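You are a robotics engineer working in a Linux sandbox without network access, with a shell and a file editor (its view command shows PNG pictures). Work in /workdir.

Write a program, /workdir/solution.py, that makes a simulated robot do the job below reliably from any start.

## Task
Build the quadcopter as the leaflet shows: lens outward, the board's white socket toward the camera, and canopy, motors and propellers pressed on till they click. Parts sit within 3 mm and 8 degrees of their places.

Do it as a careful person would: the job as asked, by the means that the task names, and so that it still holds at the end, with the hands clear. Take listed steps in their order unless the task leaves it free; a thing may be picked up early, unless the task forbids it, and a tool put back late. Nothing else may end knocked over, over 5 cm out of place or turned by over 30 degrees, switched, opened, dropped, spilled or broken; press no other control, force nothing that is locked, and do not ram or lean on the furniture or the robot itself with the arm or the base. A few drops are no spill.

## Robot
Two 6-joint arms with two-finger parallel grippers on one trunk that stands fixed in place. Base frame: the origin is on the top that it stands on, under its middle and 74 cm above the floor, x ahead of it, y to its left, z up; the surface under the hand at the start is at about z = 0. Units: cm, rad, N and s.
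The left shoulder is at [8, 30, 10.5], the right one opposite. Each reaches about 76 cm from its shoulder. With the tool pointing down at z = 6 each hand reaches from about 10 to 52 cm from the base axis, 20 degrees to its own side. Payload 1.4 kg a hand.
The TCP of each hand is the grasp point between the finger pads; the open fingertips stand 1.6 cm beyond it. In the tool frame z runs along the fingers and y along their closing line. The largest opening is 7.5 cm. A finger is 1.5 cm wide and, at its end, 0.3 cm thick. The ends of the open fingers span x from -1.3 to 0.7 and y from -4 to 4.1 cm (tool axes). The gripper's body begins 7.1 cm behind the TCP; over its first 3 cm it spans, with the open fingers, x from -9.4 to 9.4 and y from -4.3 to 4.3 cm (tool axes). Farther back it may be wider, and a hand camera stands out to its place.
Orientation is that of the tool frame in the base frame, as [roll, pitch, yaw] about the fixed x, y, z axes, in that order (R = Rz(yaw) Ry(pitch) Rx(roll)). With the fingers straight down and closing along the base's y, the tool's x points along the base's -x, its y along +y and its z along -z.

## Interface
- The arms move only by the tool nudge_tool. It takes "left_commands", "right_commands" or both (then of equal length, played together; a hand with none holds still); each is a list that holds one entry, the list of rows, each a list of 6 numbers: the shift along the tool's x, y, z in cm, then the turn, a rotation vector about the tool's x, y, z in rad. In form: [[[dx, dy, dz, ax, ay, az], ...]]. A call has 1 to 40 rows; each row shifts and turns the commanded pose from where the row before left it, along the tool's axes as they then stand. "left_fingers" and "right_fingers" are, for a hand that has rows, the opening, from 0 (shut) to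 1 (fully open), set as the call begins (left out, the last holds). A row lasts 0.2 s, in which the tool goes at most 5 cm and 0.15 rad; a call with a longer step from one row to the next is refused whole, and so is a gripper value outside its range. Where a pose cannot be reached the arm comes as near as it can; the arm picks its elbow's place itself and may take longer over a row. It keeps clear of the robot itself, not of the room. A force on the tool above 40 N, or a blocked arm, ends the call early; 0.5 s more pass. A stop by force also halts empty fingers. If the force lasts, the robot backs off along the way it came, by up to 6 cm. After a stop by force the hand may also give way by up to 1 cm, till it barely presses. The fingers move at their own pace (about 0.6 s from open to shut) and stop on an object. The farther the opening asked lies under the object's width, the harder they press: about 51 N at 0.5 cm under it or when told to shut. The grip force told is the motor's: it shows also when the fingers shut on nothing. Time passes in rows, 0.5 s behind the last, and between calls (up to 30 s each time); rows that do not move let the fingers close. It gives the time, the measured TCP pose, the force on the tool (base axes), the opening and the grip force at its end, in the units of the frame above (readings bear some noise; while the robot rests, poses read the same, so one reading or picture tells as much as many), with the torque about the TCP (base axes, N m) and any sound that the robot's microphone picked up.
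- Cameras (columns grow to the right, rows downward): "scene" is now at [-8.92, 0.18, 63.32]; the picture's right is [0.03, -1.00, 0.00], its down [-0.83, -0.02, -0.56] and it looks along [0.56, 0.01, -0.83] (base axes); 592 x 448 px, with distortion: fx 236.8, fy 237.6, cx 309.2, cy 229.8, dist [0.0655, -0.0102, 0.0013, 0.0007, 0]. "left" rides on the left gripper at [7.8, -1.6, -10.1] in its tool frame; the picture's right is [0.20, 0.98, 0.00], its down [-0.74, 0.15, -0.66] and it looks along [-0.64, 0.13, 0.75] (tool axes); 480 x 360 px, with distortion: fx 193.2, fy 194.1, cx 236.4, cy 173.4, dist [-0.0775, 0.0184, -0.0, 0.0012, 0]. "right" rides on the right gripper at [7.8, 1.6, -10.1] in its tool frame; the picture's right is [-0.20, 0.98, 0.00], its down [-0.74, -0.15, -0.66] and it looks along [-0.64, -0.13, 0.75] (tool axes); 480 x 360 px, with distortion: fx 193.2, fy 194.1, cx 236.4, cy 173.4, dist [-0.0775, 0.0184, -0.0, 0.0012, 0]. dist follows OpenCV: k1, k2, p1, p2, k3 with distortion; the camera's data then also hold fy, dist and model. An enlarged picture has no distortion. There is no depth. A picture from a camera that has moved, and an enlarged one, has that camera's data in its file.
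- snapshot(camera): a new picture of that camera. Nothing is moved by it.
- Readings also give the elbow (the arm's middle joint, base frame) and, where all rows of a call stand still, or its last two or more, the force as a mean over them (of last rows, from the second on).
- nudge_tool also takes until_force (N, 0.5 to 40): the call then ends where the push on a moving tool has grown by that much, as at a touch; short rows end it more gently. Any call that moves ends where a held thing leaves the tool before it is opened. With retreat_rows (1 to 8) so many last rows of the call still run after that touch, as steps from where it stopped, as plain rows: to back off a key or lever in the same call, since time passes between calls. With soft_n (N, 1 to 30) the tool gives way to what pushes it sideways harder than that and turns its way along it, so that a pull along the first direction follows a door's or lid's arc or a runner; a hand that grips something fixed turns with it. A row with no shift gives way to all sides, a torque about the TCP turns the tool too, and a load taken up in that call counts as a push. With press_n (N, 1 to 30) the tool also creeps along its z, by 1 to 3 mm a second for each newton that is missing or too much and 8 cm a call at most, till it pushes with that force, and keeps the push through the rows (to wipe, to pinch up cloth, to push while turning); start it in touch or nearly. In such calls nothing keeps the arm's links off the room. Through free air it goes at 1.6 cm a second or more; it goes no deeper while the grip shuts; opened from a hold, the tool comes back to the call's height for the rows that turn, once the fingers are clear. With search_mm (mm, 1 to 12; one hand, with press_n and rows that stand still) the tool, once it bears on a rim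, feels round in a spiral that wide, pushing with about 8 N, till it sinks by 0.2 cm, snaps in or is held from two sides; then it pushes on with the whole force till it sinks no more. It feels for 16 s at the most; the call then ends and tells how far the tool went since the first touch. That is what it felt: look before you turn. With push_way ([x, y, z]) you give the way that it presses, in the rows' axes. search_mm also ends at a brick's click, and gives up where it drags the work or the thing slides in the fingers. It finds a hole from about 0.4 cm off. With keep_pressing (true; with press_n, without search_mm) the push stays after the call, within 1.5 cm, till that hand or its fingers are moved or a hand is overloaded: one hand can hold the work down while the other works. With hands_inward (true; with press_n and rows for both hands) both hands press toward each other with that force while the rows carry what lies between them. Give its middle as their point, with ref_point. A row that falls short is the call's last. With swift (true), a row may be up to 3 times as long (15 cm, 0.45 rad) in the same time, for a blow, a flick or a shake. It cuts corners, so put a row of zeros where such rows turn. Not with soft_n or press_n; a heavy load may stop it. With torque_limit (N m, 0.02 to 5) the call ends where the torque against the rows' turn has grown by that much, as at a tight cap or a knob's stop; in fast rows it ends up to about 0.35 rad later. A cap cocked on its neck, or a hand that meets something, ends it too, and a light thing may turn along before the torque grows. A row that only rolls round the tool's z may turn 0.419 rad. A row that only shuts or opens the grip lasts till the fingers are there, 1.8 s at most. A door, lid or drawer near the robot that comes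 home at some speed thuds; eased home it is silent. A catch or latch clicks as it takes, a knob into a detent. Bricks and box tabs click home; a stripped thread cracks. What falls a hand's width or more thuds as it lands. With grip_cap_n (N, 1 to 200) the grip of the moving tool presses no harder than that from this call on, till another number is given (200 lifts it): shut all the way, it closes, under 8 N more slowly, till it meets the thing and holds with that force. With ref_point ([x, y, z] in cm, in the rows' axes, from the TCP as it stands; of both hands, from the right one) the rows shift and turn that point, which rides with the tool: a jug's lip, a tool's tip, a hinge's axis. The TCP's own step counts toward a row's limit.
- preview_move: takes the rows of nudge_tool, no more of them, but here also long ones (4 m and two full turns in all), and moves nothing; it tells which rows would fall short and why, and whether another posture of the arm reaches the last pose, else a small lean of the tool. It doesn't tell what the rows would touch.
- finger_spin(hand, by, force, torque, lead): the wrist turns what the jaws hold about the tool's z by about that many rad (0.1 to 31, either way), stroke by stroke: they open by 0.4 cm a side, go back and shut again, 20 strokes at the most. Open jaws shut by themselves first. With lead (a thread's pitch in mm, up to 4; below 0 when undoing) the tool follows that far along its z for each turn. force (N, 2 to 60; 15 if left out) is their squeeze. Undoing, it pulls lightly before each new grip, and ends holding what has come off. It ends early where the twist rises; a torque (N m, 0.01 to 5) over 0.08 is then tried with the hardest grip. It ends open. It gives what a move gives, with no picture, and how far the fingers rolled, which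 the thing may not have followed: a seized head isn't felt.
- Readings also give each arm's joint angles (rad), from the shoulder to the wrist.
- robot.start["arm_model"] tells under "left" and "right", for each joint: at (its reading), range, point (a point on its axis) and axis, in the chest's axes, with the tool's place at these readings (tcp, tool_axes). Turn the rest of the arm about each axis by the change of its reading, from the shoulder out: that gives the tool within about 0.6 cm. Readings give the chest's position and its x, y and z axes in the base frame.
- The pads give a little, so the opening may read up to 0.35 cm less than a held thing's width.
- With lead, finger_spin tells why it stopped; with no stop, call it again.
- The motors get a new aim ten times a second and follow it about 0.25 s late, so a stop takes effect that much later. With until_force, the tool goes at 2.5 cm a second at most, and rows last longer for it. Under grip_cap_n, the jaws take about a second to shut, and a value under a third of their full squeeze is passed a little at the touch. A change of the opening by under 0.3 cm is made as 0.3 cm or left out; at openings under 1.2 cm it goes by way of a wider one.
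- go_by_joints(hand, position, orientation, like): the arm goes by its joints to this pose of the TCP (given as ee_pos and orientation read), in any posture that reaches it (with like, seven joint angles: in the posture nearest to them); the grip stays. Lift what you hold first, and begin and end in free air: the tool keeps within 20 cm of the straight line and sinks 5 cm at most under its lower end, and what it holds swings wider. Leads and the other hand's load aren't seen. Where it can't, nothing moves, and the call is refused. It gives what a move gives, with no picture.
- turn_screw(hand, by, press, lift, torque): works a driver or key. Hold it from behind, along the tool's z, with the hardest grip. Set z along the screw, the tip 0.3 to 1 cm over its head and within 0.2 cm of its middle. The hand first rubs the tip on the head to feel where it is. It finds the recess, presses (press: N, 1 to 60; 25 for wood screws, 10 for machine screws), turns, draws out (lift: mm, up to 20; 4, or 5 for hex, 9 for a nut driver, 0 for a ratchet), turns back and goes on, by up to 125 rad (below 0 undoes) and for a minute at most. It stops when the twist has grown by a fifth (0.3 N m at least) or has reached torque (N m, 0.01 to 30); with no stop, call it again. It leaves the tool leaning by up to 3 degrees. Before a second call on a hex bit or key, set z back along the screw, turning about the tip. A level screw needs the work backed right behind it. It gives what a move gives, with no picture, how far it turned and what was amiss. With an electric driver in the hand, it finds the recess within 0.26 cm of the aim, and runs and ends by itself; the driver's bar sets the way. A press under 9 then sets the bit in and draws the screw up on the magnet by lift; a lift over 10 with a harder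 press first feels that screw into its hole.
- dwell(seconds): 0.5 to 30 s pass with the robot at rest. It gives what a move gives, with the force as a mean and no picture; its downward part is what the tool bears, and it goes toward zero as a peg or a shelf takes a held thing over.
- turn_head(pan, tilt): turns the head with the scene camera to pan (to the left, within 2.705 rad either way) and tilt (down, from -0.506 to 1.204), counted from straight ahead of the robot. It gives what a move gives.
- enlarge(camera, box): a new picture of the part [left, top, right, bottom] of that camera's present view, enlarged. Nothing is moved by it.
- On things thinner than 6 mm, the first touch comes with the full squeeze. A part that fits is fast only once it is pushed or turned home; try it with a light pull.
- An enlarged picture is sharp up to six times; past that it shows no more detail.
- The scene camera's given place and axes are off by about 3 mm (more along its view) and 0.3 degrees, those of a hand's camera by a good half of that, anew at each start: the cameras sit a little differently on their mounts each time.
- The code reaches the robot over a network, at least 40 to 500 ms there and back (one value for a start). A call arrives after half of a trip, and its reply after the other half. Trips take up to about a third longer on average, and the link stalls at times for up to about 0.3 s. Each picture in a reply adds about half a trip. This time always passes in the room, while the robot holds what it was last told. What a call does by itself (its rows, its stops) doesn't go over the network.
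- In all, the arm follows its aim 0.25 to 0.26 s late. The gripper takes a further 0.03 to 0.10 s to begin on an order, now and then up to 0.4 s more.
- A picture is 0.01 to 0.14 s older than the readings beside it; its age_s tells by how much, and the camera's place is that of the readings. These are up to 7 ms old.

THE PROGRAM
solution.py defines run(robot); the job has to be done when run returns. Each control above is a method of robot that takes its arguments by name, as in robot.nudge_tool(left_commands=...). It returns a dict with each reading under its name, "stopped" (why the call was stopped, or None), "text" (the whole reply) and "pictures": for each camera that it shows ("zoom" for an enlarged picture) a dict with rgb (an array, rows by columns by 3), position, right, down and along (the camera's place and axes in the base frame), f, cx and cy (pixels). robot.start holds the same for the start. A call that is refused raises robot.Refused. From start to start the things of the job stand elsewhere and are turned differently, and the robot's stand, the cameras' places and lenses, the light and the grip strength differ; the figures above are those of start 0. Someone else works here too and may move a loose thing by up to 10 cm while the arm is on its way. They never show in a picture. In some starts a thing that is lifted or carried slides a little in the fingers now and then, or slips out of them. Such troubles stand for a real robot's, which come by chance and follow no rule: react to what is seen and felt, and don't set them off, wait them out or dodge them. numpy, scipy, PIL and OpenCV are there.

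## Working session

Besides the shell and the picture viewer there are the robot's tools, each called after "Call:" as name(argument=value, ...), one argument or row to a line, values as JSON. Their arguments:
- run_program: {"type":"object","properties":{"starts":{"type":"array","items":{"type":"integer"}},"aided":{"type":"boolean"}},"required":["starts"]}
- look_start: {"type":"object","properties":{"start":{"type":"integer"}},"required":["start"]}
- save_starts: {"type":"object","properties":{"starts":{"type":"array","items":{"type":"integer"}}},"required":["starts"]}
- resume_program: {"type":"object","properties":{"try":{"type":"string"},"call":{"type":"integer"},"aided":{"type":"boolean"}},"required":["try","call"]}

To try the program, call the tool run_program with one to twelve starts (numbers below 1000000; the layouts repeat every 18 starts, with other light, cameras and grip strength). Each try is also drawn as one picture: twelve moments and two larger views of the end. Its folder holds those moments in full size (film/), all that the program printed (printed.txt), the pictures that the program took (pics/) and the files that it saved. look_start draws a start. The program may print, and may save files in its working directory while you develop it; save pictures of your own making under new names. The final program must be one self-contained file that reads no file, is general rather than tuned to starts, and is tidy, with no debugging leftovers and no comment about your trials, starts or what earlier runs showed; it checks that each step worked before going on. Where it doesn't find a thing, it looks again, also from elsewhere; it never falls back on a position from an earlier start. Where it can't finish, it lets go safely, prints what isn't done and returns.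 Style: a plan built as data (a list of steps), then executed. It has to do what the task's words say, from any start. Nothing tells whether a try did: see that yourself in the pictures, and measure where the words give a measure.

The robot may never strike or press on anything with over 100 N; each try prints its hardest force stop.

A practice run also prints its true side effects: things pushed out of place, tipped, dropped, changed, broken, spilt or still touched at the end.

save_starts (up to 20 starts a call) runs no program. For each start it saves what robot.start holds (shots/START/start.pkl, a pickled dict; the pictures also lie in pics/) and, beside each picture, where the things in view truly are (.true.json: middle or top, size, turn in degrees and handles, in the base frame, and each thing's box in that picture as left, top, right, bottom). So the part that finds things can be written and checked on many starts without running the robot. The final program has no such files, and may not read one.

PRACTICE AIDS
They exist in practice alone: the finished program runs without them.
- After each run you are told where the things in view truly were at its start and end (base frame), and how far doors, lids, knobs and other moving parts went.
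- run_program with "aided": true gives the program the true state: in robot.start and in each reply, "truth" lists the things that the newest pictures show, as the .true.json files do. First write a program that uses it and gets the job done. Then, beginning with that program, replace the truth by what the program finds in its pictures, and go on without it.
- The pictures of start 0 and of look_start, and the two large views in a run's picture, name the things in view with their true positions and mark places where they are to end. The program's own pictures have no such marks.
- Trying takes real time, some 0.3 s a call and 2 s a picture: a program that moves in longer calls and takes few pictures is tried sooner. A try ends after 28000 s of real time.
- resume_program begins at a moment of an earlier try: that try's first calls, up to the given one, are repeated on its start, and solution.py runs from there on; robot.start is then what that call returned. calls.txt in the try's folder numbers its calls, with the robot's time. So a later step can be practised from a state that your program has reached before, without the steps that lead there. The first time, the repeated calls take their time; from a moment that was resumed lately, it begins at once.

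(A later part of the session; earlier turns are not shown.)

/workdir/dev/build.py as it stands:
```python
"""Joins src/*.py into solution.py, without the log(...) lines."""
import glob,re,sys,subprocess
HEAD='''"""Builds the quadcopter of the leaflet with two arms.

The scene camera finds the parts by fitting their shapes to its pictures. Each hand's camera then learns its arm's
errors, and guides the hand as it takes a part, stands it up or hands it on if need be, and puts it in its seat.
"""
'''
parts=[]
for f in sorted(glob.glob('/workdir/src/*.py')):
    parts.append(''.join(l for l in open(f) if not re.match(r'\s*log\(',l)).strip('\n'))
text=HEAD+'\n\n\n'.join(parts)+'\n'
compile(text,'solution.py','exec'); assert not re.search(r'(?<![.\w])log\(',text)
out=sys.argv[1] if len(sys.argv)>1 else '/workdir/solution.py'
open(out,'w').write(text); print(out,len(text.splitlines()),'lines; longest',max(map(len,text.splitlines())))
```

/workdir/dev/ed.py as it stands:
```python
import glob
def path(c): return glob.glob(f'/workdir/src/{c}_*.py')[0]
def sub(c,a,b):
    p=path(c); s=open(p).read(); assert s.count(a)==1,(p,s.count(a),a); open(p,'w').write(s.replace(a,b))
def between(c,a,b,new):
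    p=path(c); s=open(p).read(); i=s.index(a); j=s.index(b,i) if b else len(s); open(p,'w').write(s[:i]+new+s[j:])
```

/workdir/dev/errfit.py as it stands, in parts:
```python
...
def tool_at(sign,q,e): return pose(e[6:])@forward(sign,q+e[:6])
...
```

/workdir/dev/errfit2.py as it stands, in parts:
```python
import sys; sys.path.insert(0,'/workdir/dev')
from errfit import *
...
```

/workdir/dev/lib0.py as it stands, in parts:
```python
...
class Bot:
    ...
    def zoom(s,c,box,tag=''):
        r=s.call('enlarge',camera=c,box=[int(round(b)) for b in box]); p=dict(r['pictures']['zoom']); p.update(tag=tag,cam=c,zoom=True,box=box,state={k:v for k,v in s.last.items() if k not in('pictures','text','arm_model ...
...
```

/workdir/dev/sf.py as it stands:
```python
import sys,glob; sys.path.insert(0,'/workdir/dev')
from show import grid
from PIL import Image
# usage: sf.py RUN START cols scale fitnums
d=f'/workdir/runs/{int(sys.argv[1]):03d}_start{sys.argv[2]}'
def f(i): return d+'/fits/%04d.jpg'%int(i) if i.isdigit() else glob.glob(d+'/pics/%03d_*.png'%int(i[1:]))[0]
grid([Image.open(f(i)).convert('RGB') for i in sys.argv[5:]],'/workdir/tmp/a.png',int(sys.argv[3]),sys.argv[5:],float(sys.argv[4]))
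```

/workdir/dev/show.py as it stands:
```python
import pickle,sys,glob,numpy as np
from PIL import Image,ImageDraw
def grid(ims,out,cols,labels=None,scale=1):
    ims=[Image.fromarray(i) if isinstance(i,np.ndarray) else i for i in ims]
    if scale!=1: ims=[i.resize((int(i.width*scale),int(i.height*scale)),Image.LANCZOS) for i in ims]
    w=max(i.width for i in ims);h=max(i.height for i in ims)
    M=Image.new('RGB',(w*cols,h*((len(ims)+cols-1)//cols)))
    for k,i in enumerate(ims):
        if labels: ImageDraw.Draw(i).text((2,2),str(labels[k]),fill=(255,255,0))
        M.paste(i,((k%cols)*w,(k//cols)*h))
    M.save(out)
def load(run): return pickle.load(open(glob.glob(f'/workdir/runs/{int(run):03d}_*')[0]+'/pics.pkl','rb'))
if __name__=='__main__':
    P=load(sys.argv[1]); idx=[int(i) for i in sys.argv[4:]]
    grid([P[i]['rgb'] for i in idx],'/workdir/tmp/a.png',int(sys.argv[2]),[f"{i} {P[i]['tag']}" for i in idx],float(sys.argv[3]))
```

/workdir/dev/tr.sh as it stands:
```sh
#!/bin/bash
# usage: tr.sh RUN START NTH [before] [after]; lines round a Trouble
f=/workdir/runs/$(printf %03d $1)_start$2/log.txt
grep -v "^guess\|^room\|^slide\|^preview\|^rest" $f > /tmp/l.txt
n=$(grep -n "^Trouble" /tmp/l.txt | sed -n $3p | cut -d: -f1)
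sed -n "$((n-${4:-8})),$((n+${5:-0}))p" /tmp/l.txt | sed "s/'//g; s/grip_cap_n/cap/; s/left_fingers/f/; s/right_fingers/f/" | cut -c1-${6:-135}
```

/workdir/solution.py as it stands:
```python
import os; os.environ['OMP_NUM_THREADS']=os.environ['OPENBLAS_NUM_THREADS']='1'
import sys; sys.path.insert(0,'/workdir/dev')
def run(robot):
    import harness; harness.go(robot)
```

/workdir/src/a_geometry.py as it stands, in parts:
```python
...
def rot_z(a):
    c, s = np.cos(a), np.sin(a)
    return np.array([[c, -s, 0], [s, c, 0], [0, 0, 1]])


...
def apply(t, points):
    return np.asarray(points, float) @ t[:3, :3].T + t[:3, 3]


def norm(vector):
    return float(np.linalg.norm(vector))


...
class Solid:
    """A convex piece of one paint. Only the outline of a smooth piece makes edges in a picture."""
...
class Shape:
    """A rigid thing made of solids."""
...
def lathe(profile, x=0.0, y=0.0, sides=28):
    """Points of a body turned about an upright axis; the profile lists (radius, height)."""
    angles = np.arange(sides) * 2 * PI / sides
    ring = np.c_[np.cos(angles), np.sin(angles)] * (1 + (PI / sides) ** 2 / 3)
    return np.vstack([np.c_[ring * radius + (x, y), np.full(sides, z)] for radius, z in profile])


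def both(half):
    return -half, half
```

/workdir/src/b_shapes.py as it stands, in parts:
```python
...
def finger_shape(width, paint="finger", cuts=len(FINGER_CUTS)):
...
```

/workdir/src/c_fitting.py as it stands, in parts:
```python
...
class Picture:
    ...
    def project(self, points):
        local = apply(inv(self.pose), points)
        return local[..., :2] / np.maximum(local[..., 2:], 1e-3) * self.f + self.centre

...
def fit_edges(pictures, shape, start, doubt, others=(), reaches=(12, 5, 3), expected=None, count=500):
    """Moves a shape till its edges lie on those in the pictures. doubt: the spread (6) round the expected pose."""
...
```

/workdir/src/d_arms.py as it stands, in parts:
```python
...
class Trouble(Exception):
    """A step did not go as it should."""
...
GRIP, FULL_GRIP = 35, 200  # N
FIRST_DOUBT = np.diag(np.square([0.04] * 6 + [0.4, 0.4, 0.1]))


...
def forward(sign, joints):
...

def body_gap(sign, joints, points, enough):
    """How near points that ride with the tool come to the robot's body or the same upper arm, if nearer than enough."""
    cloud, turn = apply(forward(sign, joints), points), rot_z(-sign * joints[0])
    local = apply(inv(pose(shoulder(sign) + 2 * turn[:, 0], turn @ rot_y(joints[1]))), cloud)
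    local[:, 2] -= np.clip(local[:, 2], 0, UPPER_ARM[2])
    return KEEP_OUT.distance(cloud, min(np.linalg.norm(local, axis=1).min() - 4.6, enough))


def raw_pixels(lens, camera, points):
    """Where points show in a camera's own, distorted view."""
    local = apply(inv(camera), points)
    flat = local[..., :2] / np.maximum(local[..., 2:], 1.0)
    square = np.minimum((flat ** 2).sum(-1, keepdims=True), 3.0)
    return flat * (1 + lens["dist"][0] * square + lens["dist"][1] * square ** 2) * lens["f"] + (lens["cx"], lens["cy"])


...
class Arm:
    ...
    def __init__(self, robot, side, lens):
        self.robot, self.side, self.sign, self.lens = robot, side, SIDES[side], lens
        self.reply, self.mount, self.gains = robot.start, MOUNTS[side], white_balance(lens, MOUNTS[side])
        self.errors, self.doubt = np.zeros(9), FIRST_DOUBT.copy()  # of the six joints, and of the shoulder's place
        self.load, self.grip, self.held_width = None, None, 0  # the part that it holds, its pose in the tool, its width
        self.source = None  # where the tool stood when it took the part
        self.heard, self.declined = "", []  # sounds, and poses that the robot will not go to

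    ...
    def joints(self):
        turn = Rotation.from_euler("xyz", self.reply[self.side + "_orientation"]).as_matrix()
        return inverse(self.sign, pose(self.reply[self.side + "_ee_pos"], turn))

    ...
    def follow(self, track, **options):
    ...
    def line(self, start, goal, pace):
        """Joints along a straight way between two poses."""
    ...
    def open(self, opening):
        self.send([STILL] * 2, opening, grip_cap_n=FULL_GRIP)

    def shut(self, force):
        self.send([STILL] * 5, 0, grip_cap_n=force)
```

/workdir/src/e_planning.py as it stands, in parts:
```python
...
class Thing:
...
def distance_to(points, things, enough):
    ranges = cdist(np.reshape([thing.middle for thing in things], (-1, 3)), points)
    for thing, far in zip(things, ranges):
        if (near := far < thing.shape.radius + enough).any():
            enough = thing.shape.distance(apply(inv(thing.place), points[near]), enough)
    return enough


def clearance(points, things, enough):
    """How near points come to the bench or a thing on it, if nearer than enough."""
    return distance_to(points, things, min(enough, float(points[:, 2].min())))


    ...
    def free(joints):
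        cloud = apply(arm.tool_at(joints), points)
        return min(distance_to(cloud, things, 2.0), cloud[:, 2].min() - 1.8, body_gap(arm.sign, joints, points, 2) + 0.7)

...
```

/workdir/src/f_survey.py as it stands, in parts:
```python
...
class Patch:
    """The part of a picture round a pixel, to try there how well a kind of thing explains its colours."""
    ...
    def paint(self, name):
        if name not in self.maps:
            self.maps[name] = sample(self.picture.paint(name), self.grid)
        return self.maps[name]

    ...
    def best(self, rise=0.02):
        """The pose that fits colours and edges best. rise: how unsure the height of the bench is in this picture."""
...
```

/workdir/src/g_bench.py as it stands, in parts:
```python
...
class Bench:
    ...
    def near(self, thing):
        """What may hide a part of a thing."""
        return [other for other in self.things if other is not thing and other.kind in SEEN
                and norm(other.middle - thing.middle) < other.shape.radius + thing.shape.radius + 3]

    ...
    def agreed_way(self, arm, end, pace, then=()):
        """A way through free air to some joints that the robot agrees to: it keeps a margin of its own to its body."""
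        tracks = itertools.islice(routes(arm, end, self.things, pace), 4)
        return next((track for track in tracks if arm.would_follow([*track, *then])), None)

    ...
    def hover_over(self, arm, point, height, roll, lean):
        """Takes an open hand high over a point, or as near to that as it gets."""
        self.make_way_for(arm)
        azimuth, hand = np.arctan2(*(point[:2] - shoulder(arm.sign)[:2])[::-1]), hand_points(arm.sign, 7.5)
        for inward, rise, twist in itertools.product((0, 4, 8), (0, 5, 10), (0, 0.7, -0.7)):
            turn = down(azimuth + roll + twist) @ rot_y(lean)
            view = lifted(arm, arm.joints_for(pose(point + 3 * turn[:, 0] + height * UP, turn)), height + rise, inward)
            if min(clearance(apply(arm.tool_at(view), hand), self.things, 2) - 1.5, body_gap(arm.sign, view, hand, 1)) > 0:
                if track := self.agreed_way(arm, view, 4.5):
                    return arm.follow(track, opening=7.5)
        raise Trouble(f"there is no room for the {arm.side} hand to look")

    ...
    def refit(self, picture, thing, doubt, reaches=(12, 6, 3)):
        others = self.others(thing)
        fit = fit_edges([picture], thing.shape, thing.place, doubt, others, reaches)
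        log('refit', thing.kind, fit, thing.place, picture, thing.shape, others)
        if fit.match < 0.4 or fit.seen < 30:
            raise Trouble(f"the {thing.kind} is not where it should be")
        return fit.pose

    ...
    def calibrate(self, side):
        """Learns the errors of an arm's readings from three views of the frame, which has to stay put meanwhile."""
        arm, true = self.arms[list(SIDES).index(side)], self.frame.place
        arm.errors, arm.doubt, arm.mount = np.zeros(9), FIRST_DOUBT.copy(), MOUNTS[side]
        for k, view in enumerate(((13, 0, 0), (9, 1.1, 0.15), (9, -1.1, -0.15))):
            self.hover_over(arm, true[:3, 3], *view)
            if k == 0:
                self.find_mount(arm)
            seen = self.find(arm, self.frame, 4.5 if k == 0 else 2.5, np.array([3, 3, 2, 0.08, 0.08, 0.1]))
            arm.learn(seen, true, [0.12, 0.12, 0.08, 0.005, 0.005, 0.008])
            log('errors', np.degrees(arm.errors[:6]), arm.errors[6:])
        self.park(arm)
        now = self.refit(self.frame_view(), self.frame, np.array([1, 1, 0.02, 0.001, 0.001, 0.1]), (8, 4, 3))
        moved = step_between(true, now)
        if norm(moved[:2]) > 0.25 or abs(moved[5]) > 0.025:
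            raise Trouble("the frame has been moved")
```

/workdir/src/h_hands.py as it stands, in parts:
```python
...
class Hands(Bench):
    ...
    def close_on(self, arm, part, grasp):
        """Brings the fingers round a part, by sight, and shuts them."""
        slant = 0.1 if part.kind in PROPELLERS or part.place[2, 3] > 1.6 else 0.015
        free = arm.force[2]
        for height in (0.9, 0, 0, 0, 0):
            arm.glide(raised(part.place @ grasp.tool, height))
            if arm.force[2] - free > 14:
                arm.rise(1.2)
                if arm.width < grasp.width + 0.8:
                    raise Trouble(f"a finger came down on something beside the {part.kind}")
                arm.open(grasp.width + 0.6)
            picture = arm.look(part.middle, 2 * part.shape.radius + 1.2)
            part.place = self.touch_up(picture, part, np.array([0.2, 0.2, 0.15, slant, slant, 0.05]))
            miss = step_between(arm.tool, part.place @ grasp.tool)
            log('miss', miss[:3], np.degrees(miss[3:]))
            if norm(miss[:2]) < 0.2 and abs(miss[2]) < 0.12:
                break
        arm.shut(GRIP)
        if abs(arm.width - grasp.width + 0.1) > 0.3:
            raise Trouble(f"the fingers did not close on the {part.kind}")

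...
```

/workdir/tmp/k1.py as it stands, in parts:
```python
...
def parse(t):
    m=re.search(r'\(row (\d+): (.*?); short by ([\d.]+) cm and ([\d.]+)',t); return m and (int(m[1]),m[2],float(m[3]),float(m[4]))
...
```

```bash
cd /workdir; dev/tr.sh 39 99 1 26 2 200; echo; dev/tr.sh 39 96 1 12 2; echo; dev/tr.sh 39 98 1 10 2
```

```text
  #170 recognise orange m0.83 n0 [0.02 -0.12 0.11] [0.85 0.12 0.39]
427 t434 R2 {cap: 200, f: 0.0} -> [10.41 -18.58 6.21] F0 1 0 w0.00 g39  
428 t435 R3  -> [10.65 -18.20 2.47] F0 0 0 w0.00 g40  
429 t438 R12  -> [14.97 -18.71 2.47] F0 1 1 w0.00 g39  
430 t440 R3  -> [14.70 -18.74 6.30] F-0 -1 -1 w0.00 g39  
  #171 recognise orange m0.85 n0 [0.30 -0.76 0.01] [0.02 0.67 18.93]
MOVE right False 1.59 0.87 12.83 1.50
434 t442 R2 {cap: 200, f: 0.41} -> [14.76 -18.71 6.33] F0 0 -1 w3.09 g0  
436 t445 R12  -> [12.53 -22.18 6.58] F0 -1 0 w3.09 g0  
  #172 recognise orange m0.79 n0 [-0.03 -0.08 0.07] [0.24 -0.49 0.48]
438 t447 R3  -> [12.57 -22.51 3.25] F-1 0 0 w3.09 g0  
  #173 touch orange m0.79 n322 [0.04 -0.04 0.01] [0.32 0.28 -0.28]
miss [0.04 0.07 -0.83] [0.22 0.28 -0.29]
440 t448 R1  -> [12.51 -22.51 3.04] F0 1 2 w3.09 g0  {right hand out of reach, approached as far as the arm can: "row 1 (row 1: the arm would meet the robots body; short by 0.6 cm and 0.0 rad)"}
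  #174 touch orange m0.90 n323 [0.01 -0.03 -0.03] [0.08 -0.15 0.06]
miss [0.11 0.04 -0.64] [0.15 -0.11 -0.23]
442 t448 R1  -> [12.51 -22.51 3.04] F0 1 2 w3.09 g0  {right hand out of reach, approached as far as the arm can: "row 1 (row 1: the arm would meet the robots body; short by 0.7 cm and 0.0 rad)"}
  #175 touch orange m0.91 n324 [-0.00 -0.00 0.01] [-0.17 -0.01 -0.03]
miss [0.11 0.04 -0.63] [-0.02 -0.12 -0.26]
444 t449 R1  -> [12.51 -22.51 3.03] F0 2 3 w3.09 g0  {right hand out of reach, approached as far as the arm can: "row 1 (row 1: the arm would meet the robots body; short by 0.7 cm and 0.0 rad)"}
  #176 touch orange m0.91 n323 [0.00 0.00 -0.00] [0.04 -0.09 0.06]
miss [0.11 0.04 -0.62] [0.02 -0.21 -0.20]
446 t450 R1  -> [12.51 -22.51 3.03] F0 2 2 w3.09 g0  {right hand out of reach, approached as far as the arm can: "row 1 (row 1: the arm would meet the robots body; short by 0.6 cm and 0.0 rad)"}
  #177 touch orange m0.92 n324 [0.00 0.00 -0.00] [-0.05 -0.07 0.01]
miss [0.11 0.05 -0.62] [-0.04 -0.28 -0.19]
448 t453 R5 {cap: 35, f: 0.0} -> [12.52 -22.51 3.03] F1 1 1 w0.00 g29  
Trouble the fingers did not close on the orange 
449 t454 R2 {cap: 200, f: 0.11} -> [12.49 -22.50 3.00] F1 1 3 w0.82 g0  
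450 t455 R3  -> [12.54 -22.54 6.91] F-0 -0 -0 w0.82 g0  

382 t512 L2 {cap: 200, f: 0.33} -> [26.23 10.00 2.17] F-0 -0 1 w2.49 g0  
383 t513 L3  -> [26.13 10.05 5.99] F-0 0 0 w2.49 g0  
  #153 recognise motor m0.82 n0 [-0.34 0.41 -0.28] [-0.53 0.63 -0.20]
MOVE left True 35.18 36.81 6.55 1.80
387 t517 L2 {cap: 200, f: 0.45} -> [26.10 9.97 6.10] F-0 0 -1 w3.38 g0  
389 t524 L29  -> [24.86 9.83 6.06] F2 -1 1 w3.38 g0  
  #154 recognise motor m0.71 n0 [0.12 -0.24 -0.07] [129.29 125.10 -0.63]
391 t526 L3  -> [25.10 9.69 2.72] F0 -0 1 w3.38 g0  
  #155 touch motor m0.53 n470 [-0.05 0.03 -0.02] [-0.00 0.01 0.23]
miss [-0.06 0.00 -0.96] [0.18 -0.28 -0.10]
393 t528 L1  -> [25.08 9.82 1.78] F-0 1 1 w3.38 g0  
  #156 touch motor m0.17 n487 [0.04 0.12 0.00] [-0.54 0.51 3.21]
Trouble the motor is no longer where it was 
395 t530 L2 {cap: 200, f: 0.56} -> [25.06 9.81 1.67] F0 -1 1 w4.18 g0  
396 t531 L3  -> [25.09 9.82 5.49] F0 0 -1 w4.18 g0  

grip [-0.17 0.02 -0.20 -0.02 -0.01 -0.03]
346 t433 L14  -> [47.11 -6.96 8.52] F2 -1 0 w1.71 g31  
  #139 load motor m0.70 n450 [-0.03 0.01 0.01] [0.02 0.25 0.13]
  #140 find frame m0.77 n116 [0.42 0.00 0.07] [-0.29 -1.14 -0.05]
349 t436 L8  -> [48.03 -7.22 6.13] F1 -2 1 w1.71 g31  
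  #141 refit frame m0.84 n30 [-0.24 -0.22 -0.06] [0.01 0.08 0.18]
  #142 load motor m0.69 n151 [0.08 -0.05 -0.04] [-0.58 -0.84 0.02]
miss [0.02 0.34 1.86] [-0.02 0.18 -0.23] F [1.40 -1.60 1.00]
351 t439 L7  -> [47.77 -7.22 6.27] F2 -3 0 w1.71 g31  
  #143 refit frame m0.87 n23 [-0.01 0.01 0.01] [-0.01 0.02 0.03]
Trouble the frame is not where it should be 
353 t441 L5  -> [46.78 -6.34 10.01] F0 -0 0 w1.71 g31  
368 t450 L8  -> [27.71 -3.40 6.68] F1 -1 -0 w1.71 g31  
```

```bash
cd /workdir; python3 dev/sf.py 039 98 2 0.9 140 143; cp tmp/a.png tmp/b.png; python3 dev/sf.py 039 96 2 0.9 155 156
```

```text
(no output)
```

View /workdir/tmp/b.png

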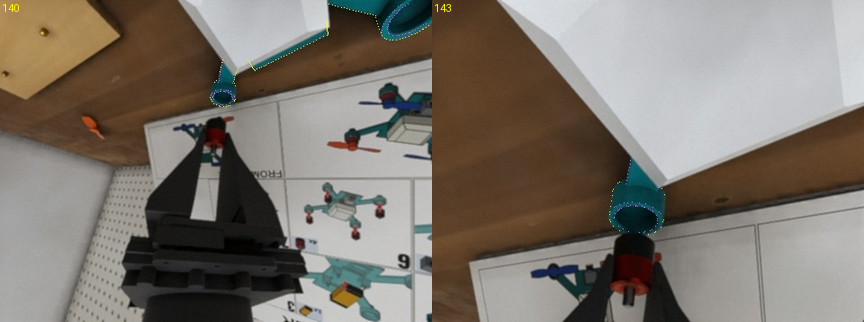

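View /workdir/tmp/a.png

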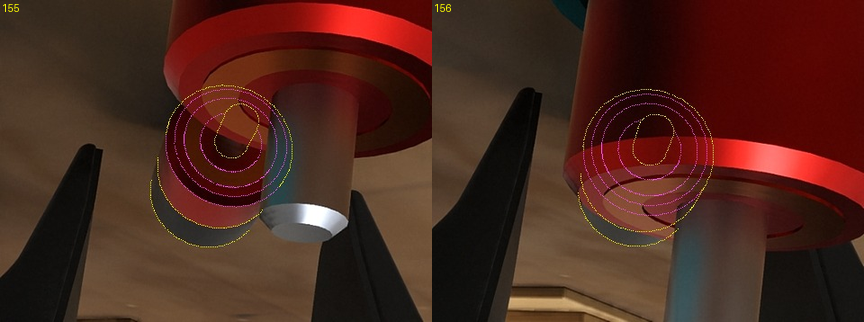

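```bash
cd /workdir; cat > tmp/e.py <<'X'
import sys; sys.path.insert(0,'/workdir/dev')
from ed import *
sub('d','''FIRST_DOUBT = np.diag(np.square([0.04] * 6 + [0.4, 0.4, 0.1]))
''','')
sub('d','''def body_gap(''','''def first_doubt(sign, home):
    """The covariance of an arm's errors. At its home, the shift of the shoulder about makes up for those of the joints."""
    mix = np.eye(9)
    mix[6:, :6] = np.array([(forward(sign, home) - forward(sign, home + 1e-4 * step))[:3, 3] for step in np.eye(6)]).T / 1e-4
    return mix @ np.diag(np.square([0.01] * 3 + [0.05] * 3 + [0.35, 0.3, 0.4])) @ mix.T


def body_gap(''')
sub('d','''        self.errors, self.doubt = np.zeros(9), FIRST_DOUBT.copy()  # of the six joints, and of the shoulder's place
''','''        self.home = self.joints
        self.errors, self.doubt = np.zeros(9), first_doubt(self.sign, self.home)  # of the six joints and the shoulder
''')
sub('g','np.zeros(9), FIRST_DOUBT.copy(), MOUNTS[side]','np.zeros(9), first_doubt(arm.sign, arm.home), MOUNTS[side]')
sub('g','4.5 if k == 0 else 2.5','6 if k == 0 else 2.5')
sub('g','''        if fit.match < 0.4 or fit.seen < 30:''','''        if fit.match < 0.4 or fit.seen < 12:''')
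sub('h','''                break
        arm.shut(GRIP)
''','''                break
        if norm(miss[:3]) > 0.55:
            raise Trouble(f"the fingers do not get round the {part.kind}")
        arm.shut(GRIP)
''')
X
python3 tmp/e.py; grep -n "FIRST_DOUBT" -r src dev/*.py | head; grep -h "^miss" runs/039_*/log.txt | grep -v " F " | wc -l
python3 - <<'X'
import glob,re,numpy as np
last=[]
for f in glob.glob('/workdir/runs/03[79]_*/log.txt'):
    L=open(f).read().splitlines()
    for i,l in enumerate(L[:-1]):
        if l.startswith('miss') and ' F ' not in l and "'grip_cap_n': 35" in L[i+1]:
            v=np.array([float(x) for x in re.match(r'miss \[(.*?)\]',l).group(1).split()]); last.append((round(float(np.linalg.norm(v)),2),f[14:26],v))
last.sort(key=lambda x:-x[0]); print(len(last)); [print(x) for x in last[:10]]
X
cat src/b_shapes.py
```

```text
525
358
(0.63, '039_start99/', array([ 0.11,  0.05, -0.62]))
(0.32, '037_start79/', array([-0.1 , -0.23, -0.2 ]))
(0.31, '037_start88/', array([-0.  , -0.15, -0.27]))
(0.26, '039_start93/', array([0.17, 0.01, 0.2 ]))
(0.25, '037_start87/', array([-0.11, -0.21, -0.09]))
(0.23, '039_start91/', array([-0.2 , -0.02, -0.12]))
(0.22, '037_start88/', array([-0.08,  0.18, -0.09]))
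(0.22, '037_start86/', array([-0.08, -0.18, -0.09]))
(0.21, '037_start79/', array([ 0.11, -0.15,  0.1 ]))
(0.21, '037_start89/', array([-0.04, -0.19,  0.08]))
# The frame's nose, with the pocket for the camera, points along its -y. Every part has z = 0 at its underside.
CORNERS = [(-1, -1), (1, -1), (1, 1), (-1, 1)]
CUP, DECK, POCKET = 6.2, 1.5, -4.7


def frame_shape():
    deck, pocket = (1.2, DECK), (DECK, 2.33)
    solids = [Solid(box(both(2.59), (-5.9, 5.59), deck), "teal")]
    for sx, sy in CORNERS:
        x, y, px, py = sx * CUP, sy * CUP, sx * 1.85, sy * 1.85
        solids += [
            Solid(lathe([(1.22, 1.15), (1.22, 2.44)], x, y), "teal"),
            Solid(lathe([(0.98, 2.43), (0.98, 2.442)], x, y), "hollow", faint=True),
            Solid(lathe([(0.4, 0), (0.55, 1.15)], x, y, 12), "foot", smooth=True, faint=True),
            Solid(box((1.5, 7.8), both(0.692), deck) @ rot_z(np.arctan2(sy, sx)).T, "teal"),
            Solid(box((sx * 1.32, sx * 1.5), (sy * 1.11, sy * 2.99), (DECK, 2.01)), "teal"),
            Solid(box((sx * 1.56, sx * 2.49), (sy * 1.56, sy * 2.14), (DECK, 3.17)), "teal"),
            Solid(lathe([(0.277, 3.17), (0.277, 3.43)], px, py, 12), "teal"),
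            Solid(lathe([(0.148, 3.43), (0.148, 3.9), (0.03, 4.05)], px, py, 12), "teal", smooth=True)]
    for s in (-1, 1):
        solids += [
            Solid(box(both(1.5), (s * 2.82, s * 2.99), (DECK, 2.01)), "teal"),
            Solid(box((s * 1.02, s * 1.2), (POCKET - 1.047, POCKET + 1.047), pocket), "teal"),
            Solid(box(both(1.2), (POCKET + s * 0.872, POCKET + s * 1.047), pocket), "teal")]
    return Shape(solids)


def battery_shape():
    shell, wrapping = box(both(1.25), both(2.755), (0.015, 1.575), 0.24), box(both(1.26), both(3), (0, 1.6), 0.31)
    solids = [Solid(np.clip(wrapping, (-9, -2.235, -9), (9, 2.235, 9)), "yellow", smooth=True)]
    for s in (-1, 1):
        solids.append(Solid(np.c_[shell[:, 0], s * np.maximum(shell[:, 1], 2.235), shell[:, 2]], "black", smooth=True))
    return Shape(solids)


def board_shape():
    solids = [Solid(box(both(2.2), both(2.2), (0, 0.155)), "green"),
              Solid(box(both(0.89), both(0.79), (0.1, 1.145)), "grey"),
              Solid(box(both(0.8), (-2.05, -1.46), (0.155, 0.54)), "white")]
    solids += [Solid(lathe([(0.205, 0.15), (0.205, 0.157)], sx * 1.85, sy * 1.85, 16), "hollow", faint=True)
               for sx, sy in CORNERS]
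    solids += [Solid(box(both(0.2), both(0.2), (0.155, 0.23)) + (x, y, 0), "black")
               for x in (-1.5, 1.5) for y in (-0.7, 0, 0.7)]
    return Shape(solids)


def canopy_shape():
    shell = np.vstack([box(both(2.5), both(2.5), (0, 1.77)), box(both(1.7), both(1.7), (1.77, 2.47))])
    return Shape([Solid(shell, "white"), Solid(box(both(2.27), both(2.27), (-0.002, 0.1)), "hollow")])


def camera_shape():
    lens = lathe([(0.607, 0.8), (0.607, 1.73), (0.545, 1.79)]) @ rot_x(PI / 2).T + (0, 0, 1.625)
    return Shape([Solid(box(both(0.954), both(0.804), (0, 2.41), 0.13), "grey", smooth=True),
                  Solid(lens, "black", smooth=True)])


def motor_shape():
    return Shape([Solid(lathe([(0.79, 0), (0.9, 0.11), (0.9, 1.11)]), "grey", smooth=True),
                  Solid(lathe([(0.9, 1.11), (0.9, 2.09), (0.79, 2.2)]), "red"),
                  Solid(lathe([(0.655, 2.19), (0.655, 2.202)]), "copper", faint=True),
                  Solid(lathe([(0.43, 2.19), (0.43, 2.204)]), "red", faint=True),
                  Solid(lathe([(0.23, 2.2), (0.23, 2.95), (0.18, 3.01)], sides=16), "grey", smooth=True)])


def propeller_shape(paint, handed):
    stations = [(0.55, 0.44, 0.55), (1.2, 0.585, 0.505), (2.0, 0.695, 0.43), (2.8, 0.705, 0.355), (3.6, 0.615, 0.28),
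                (4.39, 0.45, 0.215)]
    cuts = [box((x, x), both(chord), both(0.012))[:4] @ rot_x(handed * twist).T + (0, 0, 0.725)
            for x, chord, twist in stations]
    blades = [Solid(np.vstack(pair) @ rot_z(side).T, paint, smooth=True)
              for side in (0, PI) for pair in zip(cuts, cuts[1:])]
    return Shape([Solid(lathe([(0.75, 0), (0.75, 1.1)]), paint), Solid(lathe([(0.3, -0.002), (0.3, 0.1)], sides=16), "hollow")] + blades)


# Cuts through a finger in the tool's axes: z, the x of its two edges, its pad's and its back's distance from the jaw.
FINGER_CUTS = [(1.6, 0.45, -0.35, 0.02, 0.12), (1.45, 0.62, -0.45, 0, 0.24), (0.7, 0.7, -1.1, 0, 0.34),
               (-0.3, 0.7, -1.8, 0, 0.51), (-1.6, 0.7, -2.9, 0.06, 0.81), (-3.2, 0.7, -4.4, 0.16, 1.48),
               (-4.6, 0.7, -6.4, 0.24, 2.09), (-6.0, 0.7, -9.4, 0.3, 2.3)]


@lru_cache(maxsize=64)
def finger_shape(width, paint="finger", cuts=len(FINGER_CUTS)):
    solids = []
    for s in (-1, 1):
        rings = [[(x, s * (width / 2 + y), z) for x, y in ((front, pad), (front, back), (rear, pad), (rear, 0.7 * back))]
                 for z, front, rear, pad, back in FINGER_CUTS[:cuts]]
        solids += [Solid(a + b, paint, smooth=True) for a, b in zip(rings, rings[1:])]
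    return Shape(solids)


def rest_shape():
    return Shape([Solid(box(both(3), both(3), (0, 0.3)), "wood"), Solid(box(both(1.3), both(2.5), (0.3, 1.3)), "wood")])


def plank_shape():
    pegs = [Solid(lathe([(0.18, 0.9), (0.18, 1.5)], sx * 5.2, sy * 2.8, 8), "brass", smooth=True) for sx, sy in CORNERS]
    return Shape([Solid(box(both(11), both(5.5), (0, 0.9)), "pine")] + pegs)


def leaflet_shape():
    strips = [(y, y + 7) for y in range(-21, 21, 7)]
    return Shape([Solid(np.vstack([box(both(9.65), ys, (0, 0.1)), box(both(0.1), ys, (0, 26.5))]), "white") for ys in strips])


def robot_shape(mast_foot, mast_top, plate, shoulder_radius):
    """The mast of the scene camera and the arms' feet."""
    solids = [Solid(lathe([(5.1, 0), (5.1, plate[2])], sides=12), "robot"),
              Solid(np.vstack([box(*mast_foot), box(mast_top, both(2.6), (44, 45))]), "robot")]
    for y in both(30):
        solids += [Solid(box(both(plate[0]), both(plate[1]), (0, plate[2])) + (6, y, 0), "robot"),
                   Solid(lathe([(4.8, 0), (shoulder_radius, 8), (shoulder_radius, 15)], 6, y, 12), "robot")]
    return Shape(solids)


ROBOT = robot_shape((both(3.6), both(3.6), (0, 6)), (-14, -6), (4.5, 10.3, 0.8), 6.5)  # what it hides of the bench
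KEEP_OUT = robot_shape(((-3, 5), both(2.6), (0, 1)), (-14.5, -9), (3.7, 11.3, 6.2), 4.8)  # where it lets no hand go
SHAPES = {"frame": frame_shape(), "battery": battery_shape(), "board": board_shape(), "canopy": canopy_shape(),
          "camera": camera_shape(), "motor": motor_shape(),
          "orange": propeller_shape("orange", 1), "blue": propeller_shape("blue", -1),
          "rest": rest_shape(), "plank": plank_shape(), "leaflet": leaflet_shape()}
```

```bash
cd /workdir; nproc; python3 dev/build.py tmp/built.py; python3 -m pyflakes tmp/built.py 2>&1 | head; for f in src/*.py; do awk -v f=$f 'length>120 && $0 !~ /^ *log\(/ {print substr(f,5,1)":"NR": "$0}' $f; done
```

```text
2
tmp/built.py 1986 lines; longest 137
python3.13: No module named pyflakes
b:73:     return Shape([Solid(lathe([(0.75, 0), (0.75, 1.1)]), paint), Solid(lathe([(0.3, -0.002), (0.3, 0.1)], sides=16), "hollow")] + blades)
b:86:         rings = [[(x, s * (width / 2 + y), z) for x, y in ((front, pad), (front, back), (rear, pad), (rear, 0.7 * back))]
b:103:     return Shape([Solid(np.vstack([box(both(9.65), ys, (0, 0.1)), box(both(0.1), ys, (0, 26.5))]), "white") for ys in strips])
c:157:     likely += 0.3 * alike * (np.isin(line.inner, ("grey", "black")) & (line.outer == ""))[:, None]  # as before the robot
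d:61:     """The covariance of an arm's errors. At its home, the shift of the shoulder about makes up for those of the joints."""
d:63:     mix[6:, :6] = np.array([(forward(sign, home) - forward(sign, home + 1e-4 * step))[:3, 3] for step in np.eye(6)]).T / 1e-4
d:103:     spots = raw_pixels(lens, mount, [solid.corners.mean(0) for solid in finger_shape(7.5).solids if solid.corners[0, 2] < 1])
d:167:         return dict(zoom, rgb=np.minimum(zoom["rgb"] * self.gains, 255), right=right, down=lower, along=along, position=position)
e:30:     holds += [(twist @ ACROSS_Z @ rot_z(roll), (3.3, 0, 0.725) + 0.4 * handed * twist[:, 1], 0.1, 5) for roll in (0, PI)]
e:37:     "board": Kind([(ACROSS_X, (0, 0, 1.0), 1.78, 0), (ACROSS_Y, (0, 0, 1.0), 1.58, 0.2)], 1, (1.85, 1.85), 0, 0.55, 1.7),
e:39:     "camera": Kind([(ACROSS_X, (0, 0, 1.75), 1.9, 0), (ACROSS_X, (0, 0, 1.3), 1.9, 0.5), (ACROSS_Y, (0, -0.5, 1.5), 2.6, 9)],
e:134:     return Shape([Solid(box(x, y, (0, 90)), "wall") for x, y in (((far, 110), ys), (xs, (-110, right)), (xs, (left, 110)))])
e:156:         return min(distance_to(cloud, things, 2.0), cloud[:, 2].min() - 1.8, body_gap(arm.sign, joints, points, 2) + 0.7)
e:163:         if key not in tried and all(free(joints) > min(needed, margin) for leg, needed in zip(legs, (first, margin, last))
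e:292:         options = [(12 * (slant ** 2 - slants[0] ** 2), rot(s * (angle - slant) * axis) @ turn, rot(s * angle * axis) @ turn)
e:334:         """The best move that turns a propeller where it lies, the shut fingers beside a blade, if it costs under limit."""
f:64:     return fit_edges([picture], SHAPES["leaflet"], start, np.array([1, 2, 0.01, 0.001, 0.001, 0.05]), (), (14, 7, 4)).pose
f:148:             scores += cv2.matchTemplate((2 * self.paint(name) - 1) * self.free, np.float32(paints == name), cv2.TM_CCORR)
g:73:             if min(clearance(apply(arm.tool_at(view), hand), self.things, 2) - 1.5, body_gap(arm.sign, view, hand, 1)) > 0:
g:179:             sighting = Patch(picture, part.kind, picture.project(part.middle), self.near(part), (), floor, span).best(0.3)
h:232:         """Gets the part into its seat. Each touch on the rim tells its true height and one place where the mouth isn't."""
```

```bash
cd /workdir; cp -r src tmp/src_before_tidy; cat > tmp/e.py <<'X'
import sys; sys.path.insert(0,'/workdir/dev')
from ed import *
sub('b','''    return Shape([Solid(lathe([(0.75, 0), (0.75, 1.1)]), paint), Solid(lathe([(0.3, -0.002), (0.3, 0.1)], sides=16), "hollow")] + blades)''',
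'''    hub, bore = lathe([(0.75, 0), (0.75, 1.1)]), lathe([(0.3, -0.002), (0.3, 0.1)], sides=16)
    return Shape([Solid(hub, paint), Solid(bore, "hollow")] + blades)''')
sub('b','''        rings = [[(x, s * (width / 2 + y), z) for x, y in ((front, pad), (front, back), (rear, pad), (rear, 0.7 * back))]
''','''        rings = [[(x, s * (width / 2 + y), z)
                  for x, y in ((front, pad), (front, back), (rear, pad), (rear, 0.7 * back))]
''')
sub('b','''    return Shape([Solid(np.vstack([box(both(9.65), ys, (0, 0.1)), box(both(0.1), ys, (0, 26.5))]), "white") for ys in strips])''',
'''    tents = [np.vstack([box(both(9.65), ys, (0, 0.1)), box(both(0.1), ys, (0, 26.5))]) for ys in strips]
    return Shape([Solid(tent, "white") for tent in tents])''')
sub('c','''    likely += 0.3 * alike * (np.isin(line.inner, ("grey", "black")) & (line.outer == ""))[:, None]  # as before the robot''',
'''    likely += 0.3 * alike * (np.isin(line.inner, ("grey", "black")) & (line.outer == ""))[:, None]  # grey on grey''')
sub('d','''    """The covariance of an arm's errors. At its home, the shift of the shoulder about makes up for those of the joints."""
    mix = np.eye(9)
    mix[6:, :6] = np.array([(forward(sign, home) - forward(sign, home + 1e-4 * step))[:3, 3] for step in np.eye(6)]).T / 1e-4
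''','''    """The covariance of an arm's errors. At its home, the shoulder's shift about makes up for those of the joints."""
    mix = np.eye(9)
    for k, step in enumerate(np.eye(6)):
        mix[6:, k] = (forward(sign, home) - forward(sign, home + 1e-4 * step))[:3, 3] / 1e-4
''')
sub('d','''    spots = raw_pixels(lens, mount, [solid.corners.mean(0) for solid in finger_shape(7.5).solids if solid.corners[0, 2] < 1])
''','''    middles = [solid.corners.mean(0) for solid in finger_shape(7.5).solids if solid.corners[0, 2] < 1]
    spots = raw_pixels(lens, mount, middles)
''')
sub('d','''        return dict(zoom, rgb=np.minimum(zoom["rgb"] * self.gains, 255), right=right, down=lower, along=along, position=position)''',
'''        rgb = np.minimum(zoom["rgb"] * self.gains, 255)
        return dict(zoom, rgb=rgb, right=right, down=lower, along=along, position=position)''')
sub('e','''    holds += [(twist @ ACROSS_Z @ rot_z(roll), (3.3, 0, 0.725) + 0.4 * handed * twist[:, 1], 0.1, 5) for roll in (0, PI)]''',
'''    on_blade = (3.3, 0, 0.725) + 0.4 * handed * twist[:, 1]
    holds += [(twist @ ACROSS_Z @ rot_z(roll), on_blade, 0.1, 5) for roll in (0, PI)]''')
sub('e','''(ACROSS_Y, (0, 0, 1.0), 1.58, 0.2)], 1, (1.85''','''(ACROSS_Y, (0, 0, 1.0), 1.58, 0.2)],
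                  1, (1.85''')
sub('e','''(ACROSS_X, (0, 0, 1.3), 1.9, 0.5), (ACROSS_Y, (0, -0.5, 1.5), 2.6, 9)],
                   1, (0.95''','''(ACROSS_X, (0, 0, 1.3), 1.9, 0.5),
                    (ACROSS_Y, (0, -0.5, 1.5), 2.6, 9)], 1, (0.95''')
sub('e','''    return Shape([Solid(box(x, y, (0, 90)), "wall") for x, y in (((far, 110), ys), (xs, (-110, right)), (xs, (left, 110)))])''',
'''    walls = ((far, 110), ys), (xs, (-110, right)), (xs, (left, 110))
    return Shape([Solid(box(x, y, (0, 90)), "wall") for x, y in walls])''')
sub('e','''        return min(distance_to(cloud, things, 2.0), cloud[:, 2].min() - 1.8, body_gap(arm.sign, joints, points, 2) + 0.7)''',
'''        return min(distance_to(cloud, things, 2.0), cloud[:, 2].min() - 1.8,
                   body_gap(arm.sign, joints, points, 2) + 0.7)''')
sub('e','''        if key not in tried and all(free(joints) > min(needed, margin) for leg, needed in zip(legs, (first, margin, last))
                                    for joints in arm.arc(*leg, 1.2)):''','''        needs = np.minimum((first, margin, last), margin)
        if key not in tried and all(free(j) > need for leg, need in zip(legs, needs) for j in arm.arc(*leg, 1.2)):''')
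sub('e','''        options = [(12 * (slant ** 2 - slants[0] ** 2), rot(s * (angle - slant) * axis) @ turn, rot(s * angle * axis) @ turn)
                   for s in senses for slant in slants]''','''        options = [(12 * (slant ** 2 - slants[0] ** 2), rot(s * (angle - slant) * axis) @ turn,
                    rot(s * angle * axis) @ turn) for s in senses for slant in slants]''')
sub('e','''"""The best move that turns a propeller where it lies, the shut fingers beside a blade, if it costs under limit."""''',
'''"""The best move that turns a propeller where it lies, pushing a blade, if it costs under limit."""''')
sub('f','''    return fit_edges([picture], SHAPES["leaflet"], start, np.array([1, 2, 0.01, 0.001, 0.001, 0.05]), (), (14, 7, 4)).pose''',
'''    doubt = np.array([1, 2, 0.01, 0.001, 0.001, 0.05])
    return fit_edges([picture], SHAPES["leaflet"], start, doubt, (), (14, 7, 4)).pose''')
sub('f','''            scores += cv2.matchTemplate((2 * self.paint(name) - 1) * self.free, np.float32(paints == name), cv2.TM_CCORR)''',
'''            votes = (2 * self.paint(name) - 1) * self.free
            scores += cv2.matchTemplate(votes, np.float32(paints == name), cv2.TM_CCORR)''')
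between('g','''            if min(clearance(apply(arm.tool_at(view), hand)''','''        raise Trouble(f"there is no room for''',
'''            is_clear = clearance(apply(arm.tool_at(view), hand), self.things, 2) > 1.5
            if is_clear and body_gap(arm.sign, view, hand, 1) > 0 and (track := self.agreed_way(arm, view, 4.5)):
                return arm.follow(track, opening=7.5)
''')
sub('g','''            sighting = Patch(picture, part.kind, picture.project(part.middle), self.near(part), (), floor, span).best(0.3)
''','''            patch = Patch(picture, part.kind, picture.project(part.middle), self.near(part), (), floor, span)
            sighting = patch.best(0.3)
''')
sub('h','''"""Gets the part into its seat. Each touch on the rim tells its true height and one place where the mouth isn't."""''',
'''"""Gets the part into its seat. A touch on the rim tells its true height, and where the mouth is not."""''')
X
python3 tmp/e.py; python3 dev/build.py tmp/built.py
cat > dev/lint.py <<'X'
import ast,sys,collections,re
src=open(sys.argv[1]).read(); tree=ast.parse(src)
names=collections.Counter(re.findall(r'\w+',src))
for n in ast.walk(tree):
    if isinstance(n,(ast.FunctionDef,ast.ClassDef)) and names[n.name]<2 and not n.name.startswith('__'): print('unused def',n.name)
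    if isinstance(n,ast.FunctionDef):
        st={x.id for x in ast.walk(n) if isinstance(x,ast.Name) and isinstance(x.ctx,ast.Store)}|{a.arg for a in n.args.args}
        ld={x.id for x in ast.walk(n) if isinstance(x,ast.Name) and isinstance(x.ctx,ast.Load)}
        for v in st-ld-{'_','self'}: print('unused local',n.name,v)
for n in tree.body:
    if isinstance(n,ast.Assign):
        for x in ast.walk(n.targets[0]):
            if isinstance(x,ast.Name) and names[x.id]<2: print('unused const',x.id)
    if isinstance(n,(ast.Import,ast.ImportFrom)):
        for a in n.names:
            if names[a.asname or a.name]<2: print('unused import',a.name)
X
python3 dev/lint.py tmp/built.py; grep -n "spread\b\|\.spread" tmp/built.py; grep -n "fit_edges(" tmp/built.py | wc -l; grep -n "fit_edges(\[" tmp/built.py | wc -l; grep -n "#" tmp/built.py | cut -c1-150
```

```text
tmp/built.py 1999 lines; longest 120
unused def run
unused local landing start
409:Fit = namedtuple("Fit", "pose match seen spread")
487:    """Moves a shape till its edges lie on those in the pictures. doubt: the spread (6) round the expected pose."""
10
9
17:# ---------------------------------------------------------------- poses (cm, rad)
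103:# ---------------------------------------------------------------- shapes
188:# The frame's nose, with the pocket for the camera, points along its -y. Every part has z = 0 at its underside.
264:# Cuts through a finger in the tool's axes: z, the x of its two edges, its pad's and its back's distance from the jaw.
306:ROBOT = robot_shape((both(3.6), both(3.6), (0, 6)), (-14, -6), (4.5, 10.3, 0.8), 6.5)  # what it hides of the bench
307:KEEP_OUT = robot_shape(((-3, 5), both(2.6), (0, 1)), (-14.5, -9), (3.7, 11.3, 6.2), 4.8)  # where it lets no hand go
314:# ---------------------------------------------------------------- pictures
334:# How much a colour looks like each paint, from 0 to 1.
406:# ---------------------------------------------------------------- fitting shapes to the edges in pictures
470:    likely += 0.3 * alike * (np.isin(line.inner, ("grey", "black")) & (line.outer == ""))[:, None]  # grey on grey
533:# ---------------------------------------------------------------- the arms
546:SLACK = np.array([0.011, 0.008, 0.01, 0.02, 0.02, 0.03])  # more than the play and the sticking of each joint
547:PARKED = np.array([0, -0.55, 1.5, 1.35, PI / 2, 0])  # folded high, out of the scene camera's way
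549:GRIP, FULL_GRIP = 35, 200  # N
650:        self.errors, self.doubt = np.zeros(9), first_doubt(self.sign, self.home)  # of the six joints and the shoulder
651:        self.load, self.grip, self.held_width = None, None, 0  # the part that it holds, its pose in the tool, its width
652:        self.source = None  # where the tool stood when it took the part
653:        self.heard, self.declined = "", []  # sounds, and poses that the robot will not go to
782:# ---------------------------------------------------------------- things, and ways to take and move them
799:# holds: the tool's turn in the part, the point between the pads, the part's width there, and a cost.
800:# turns: how many turns about z leave the part the same. foot: half the size of what goes into the seat.
801:# Heights over the seat: proud, where it rests before it clicks; mouth, where it meets the rim; clear, where it is free.
828:PAD = np.array([0.03, 0, 1.05])  # the middle of the pads' round ends, in the tool's axes
832:Move = namedtuple("Move", "cost arm grasp start end rest")  # the part's poses when taken, let go and at rest
958:    if min(arm.sign * tool[1, 3], arm.sign * apply(tool, -HAND)[1]) < -19:  # the other arm is parked there
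1072:        if self.is_propeller and turn[2, 2] < -0.5:  # is stood on the tip of a blade, and topples
1074:        elif self.is_propeller:  # is turned about its blades, by a roll of the hand
1146:# ---------------------------------------------------------------- recognising things in a picture
1148:# paint gives a kind away, on an area in cm2 at least; a sighting of it needs a least score;
1149:# ways: the attitudes in which it can lie, each with the yaw after which it looks the same again.
1235:        size = int(picture.f / 8) if paint == "leaflet" and picture.hidden else 5  # a hand is less sure of where it is
1354:# ---------------------------------------------------------------- what the robot knows of the bench
1431:    # the whole bench
1457:            mistaken = norm(shift) < 0.7 and abs(wrap(turn - PI)) < 0.04  # its two ends are much alike
1463:        for kind in sorted(self.missing(), key=lambda k: LOOKS[k].paint == "grey"):  # other parts have grey on them too
1508:    # single things
1560:    # the arms' errors
1588:# ---------------------------------------------------------------- taking, setting down and building in
1590:TOUCH, STIFFNESS = 3.5, 25  # N that tell a touch, and N for each cm that a hand is told to go beyond it
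1620:    # the part in the hand
1665:    # taking and setting down
1738:        if abs(arm.tool[2, 1]) > 0.5:  # one finger lies under the part
1783:    # building in
1836:            if force > 0.7 * GRIP:  # the fingers would slide down the part
1878:            if not clicks:  # what has clicked is home, and would not come off again without the frame
1883:# ---------------------------------------------------------------- the job
1894:        self.failed = []  # the moves of the present step that did not come off
1976:# The corners of the frame as seen with its nose ahead, and the colour of the propeller on each.
```

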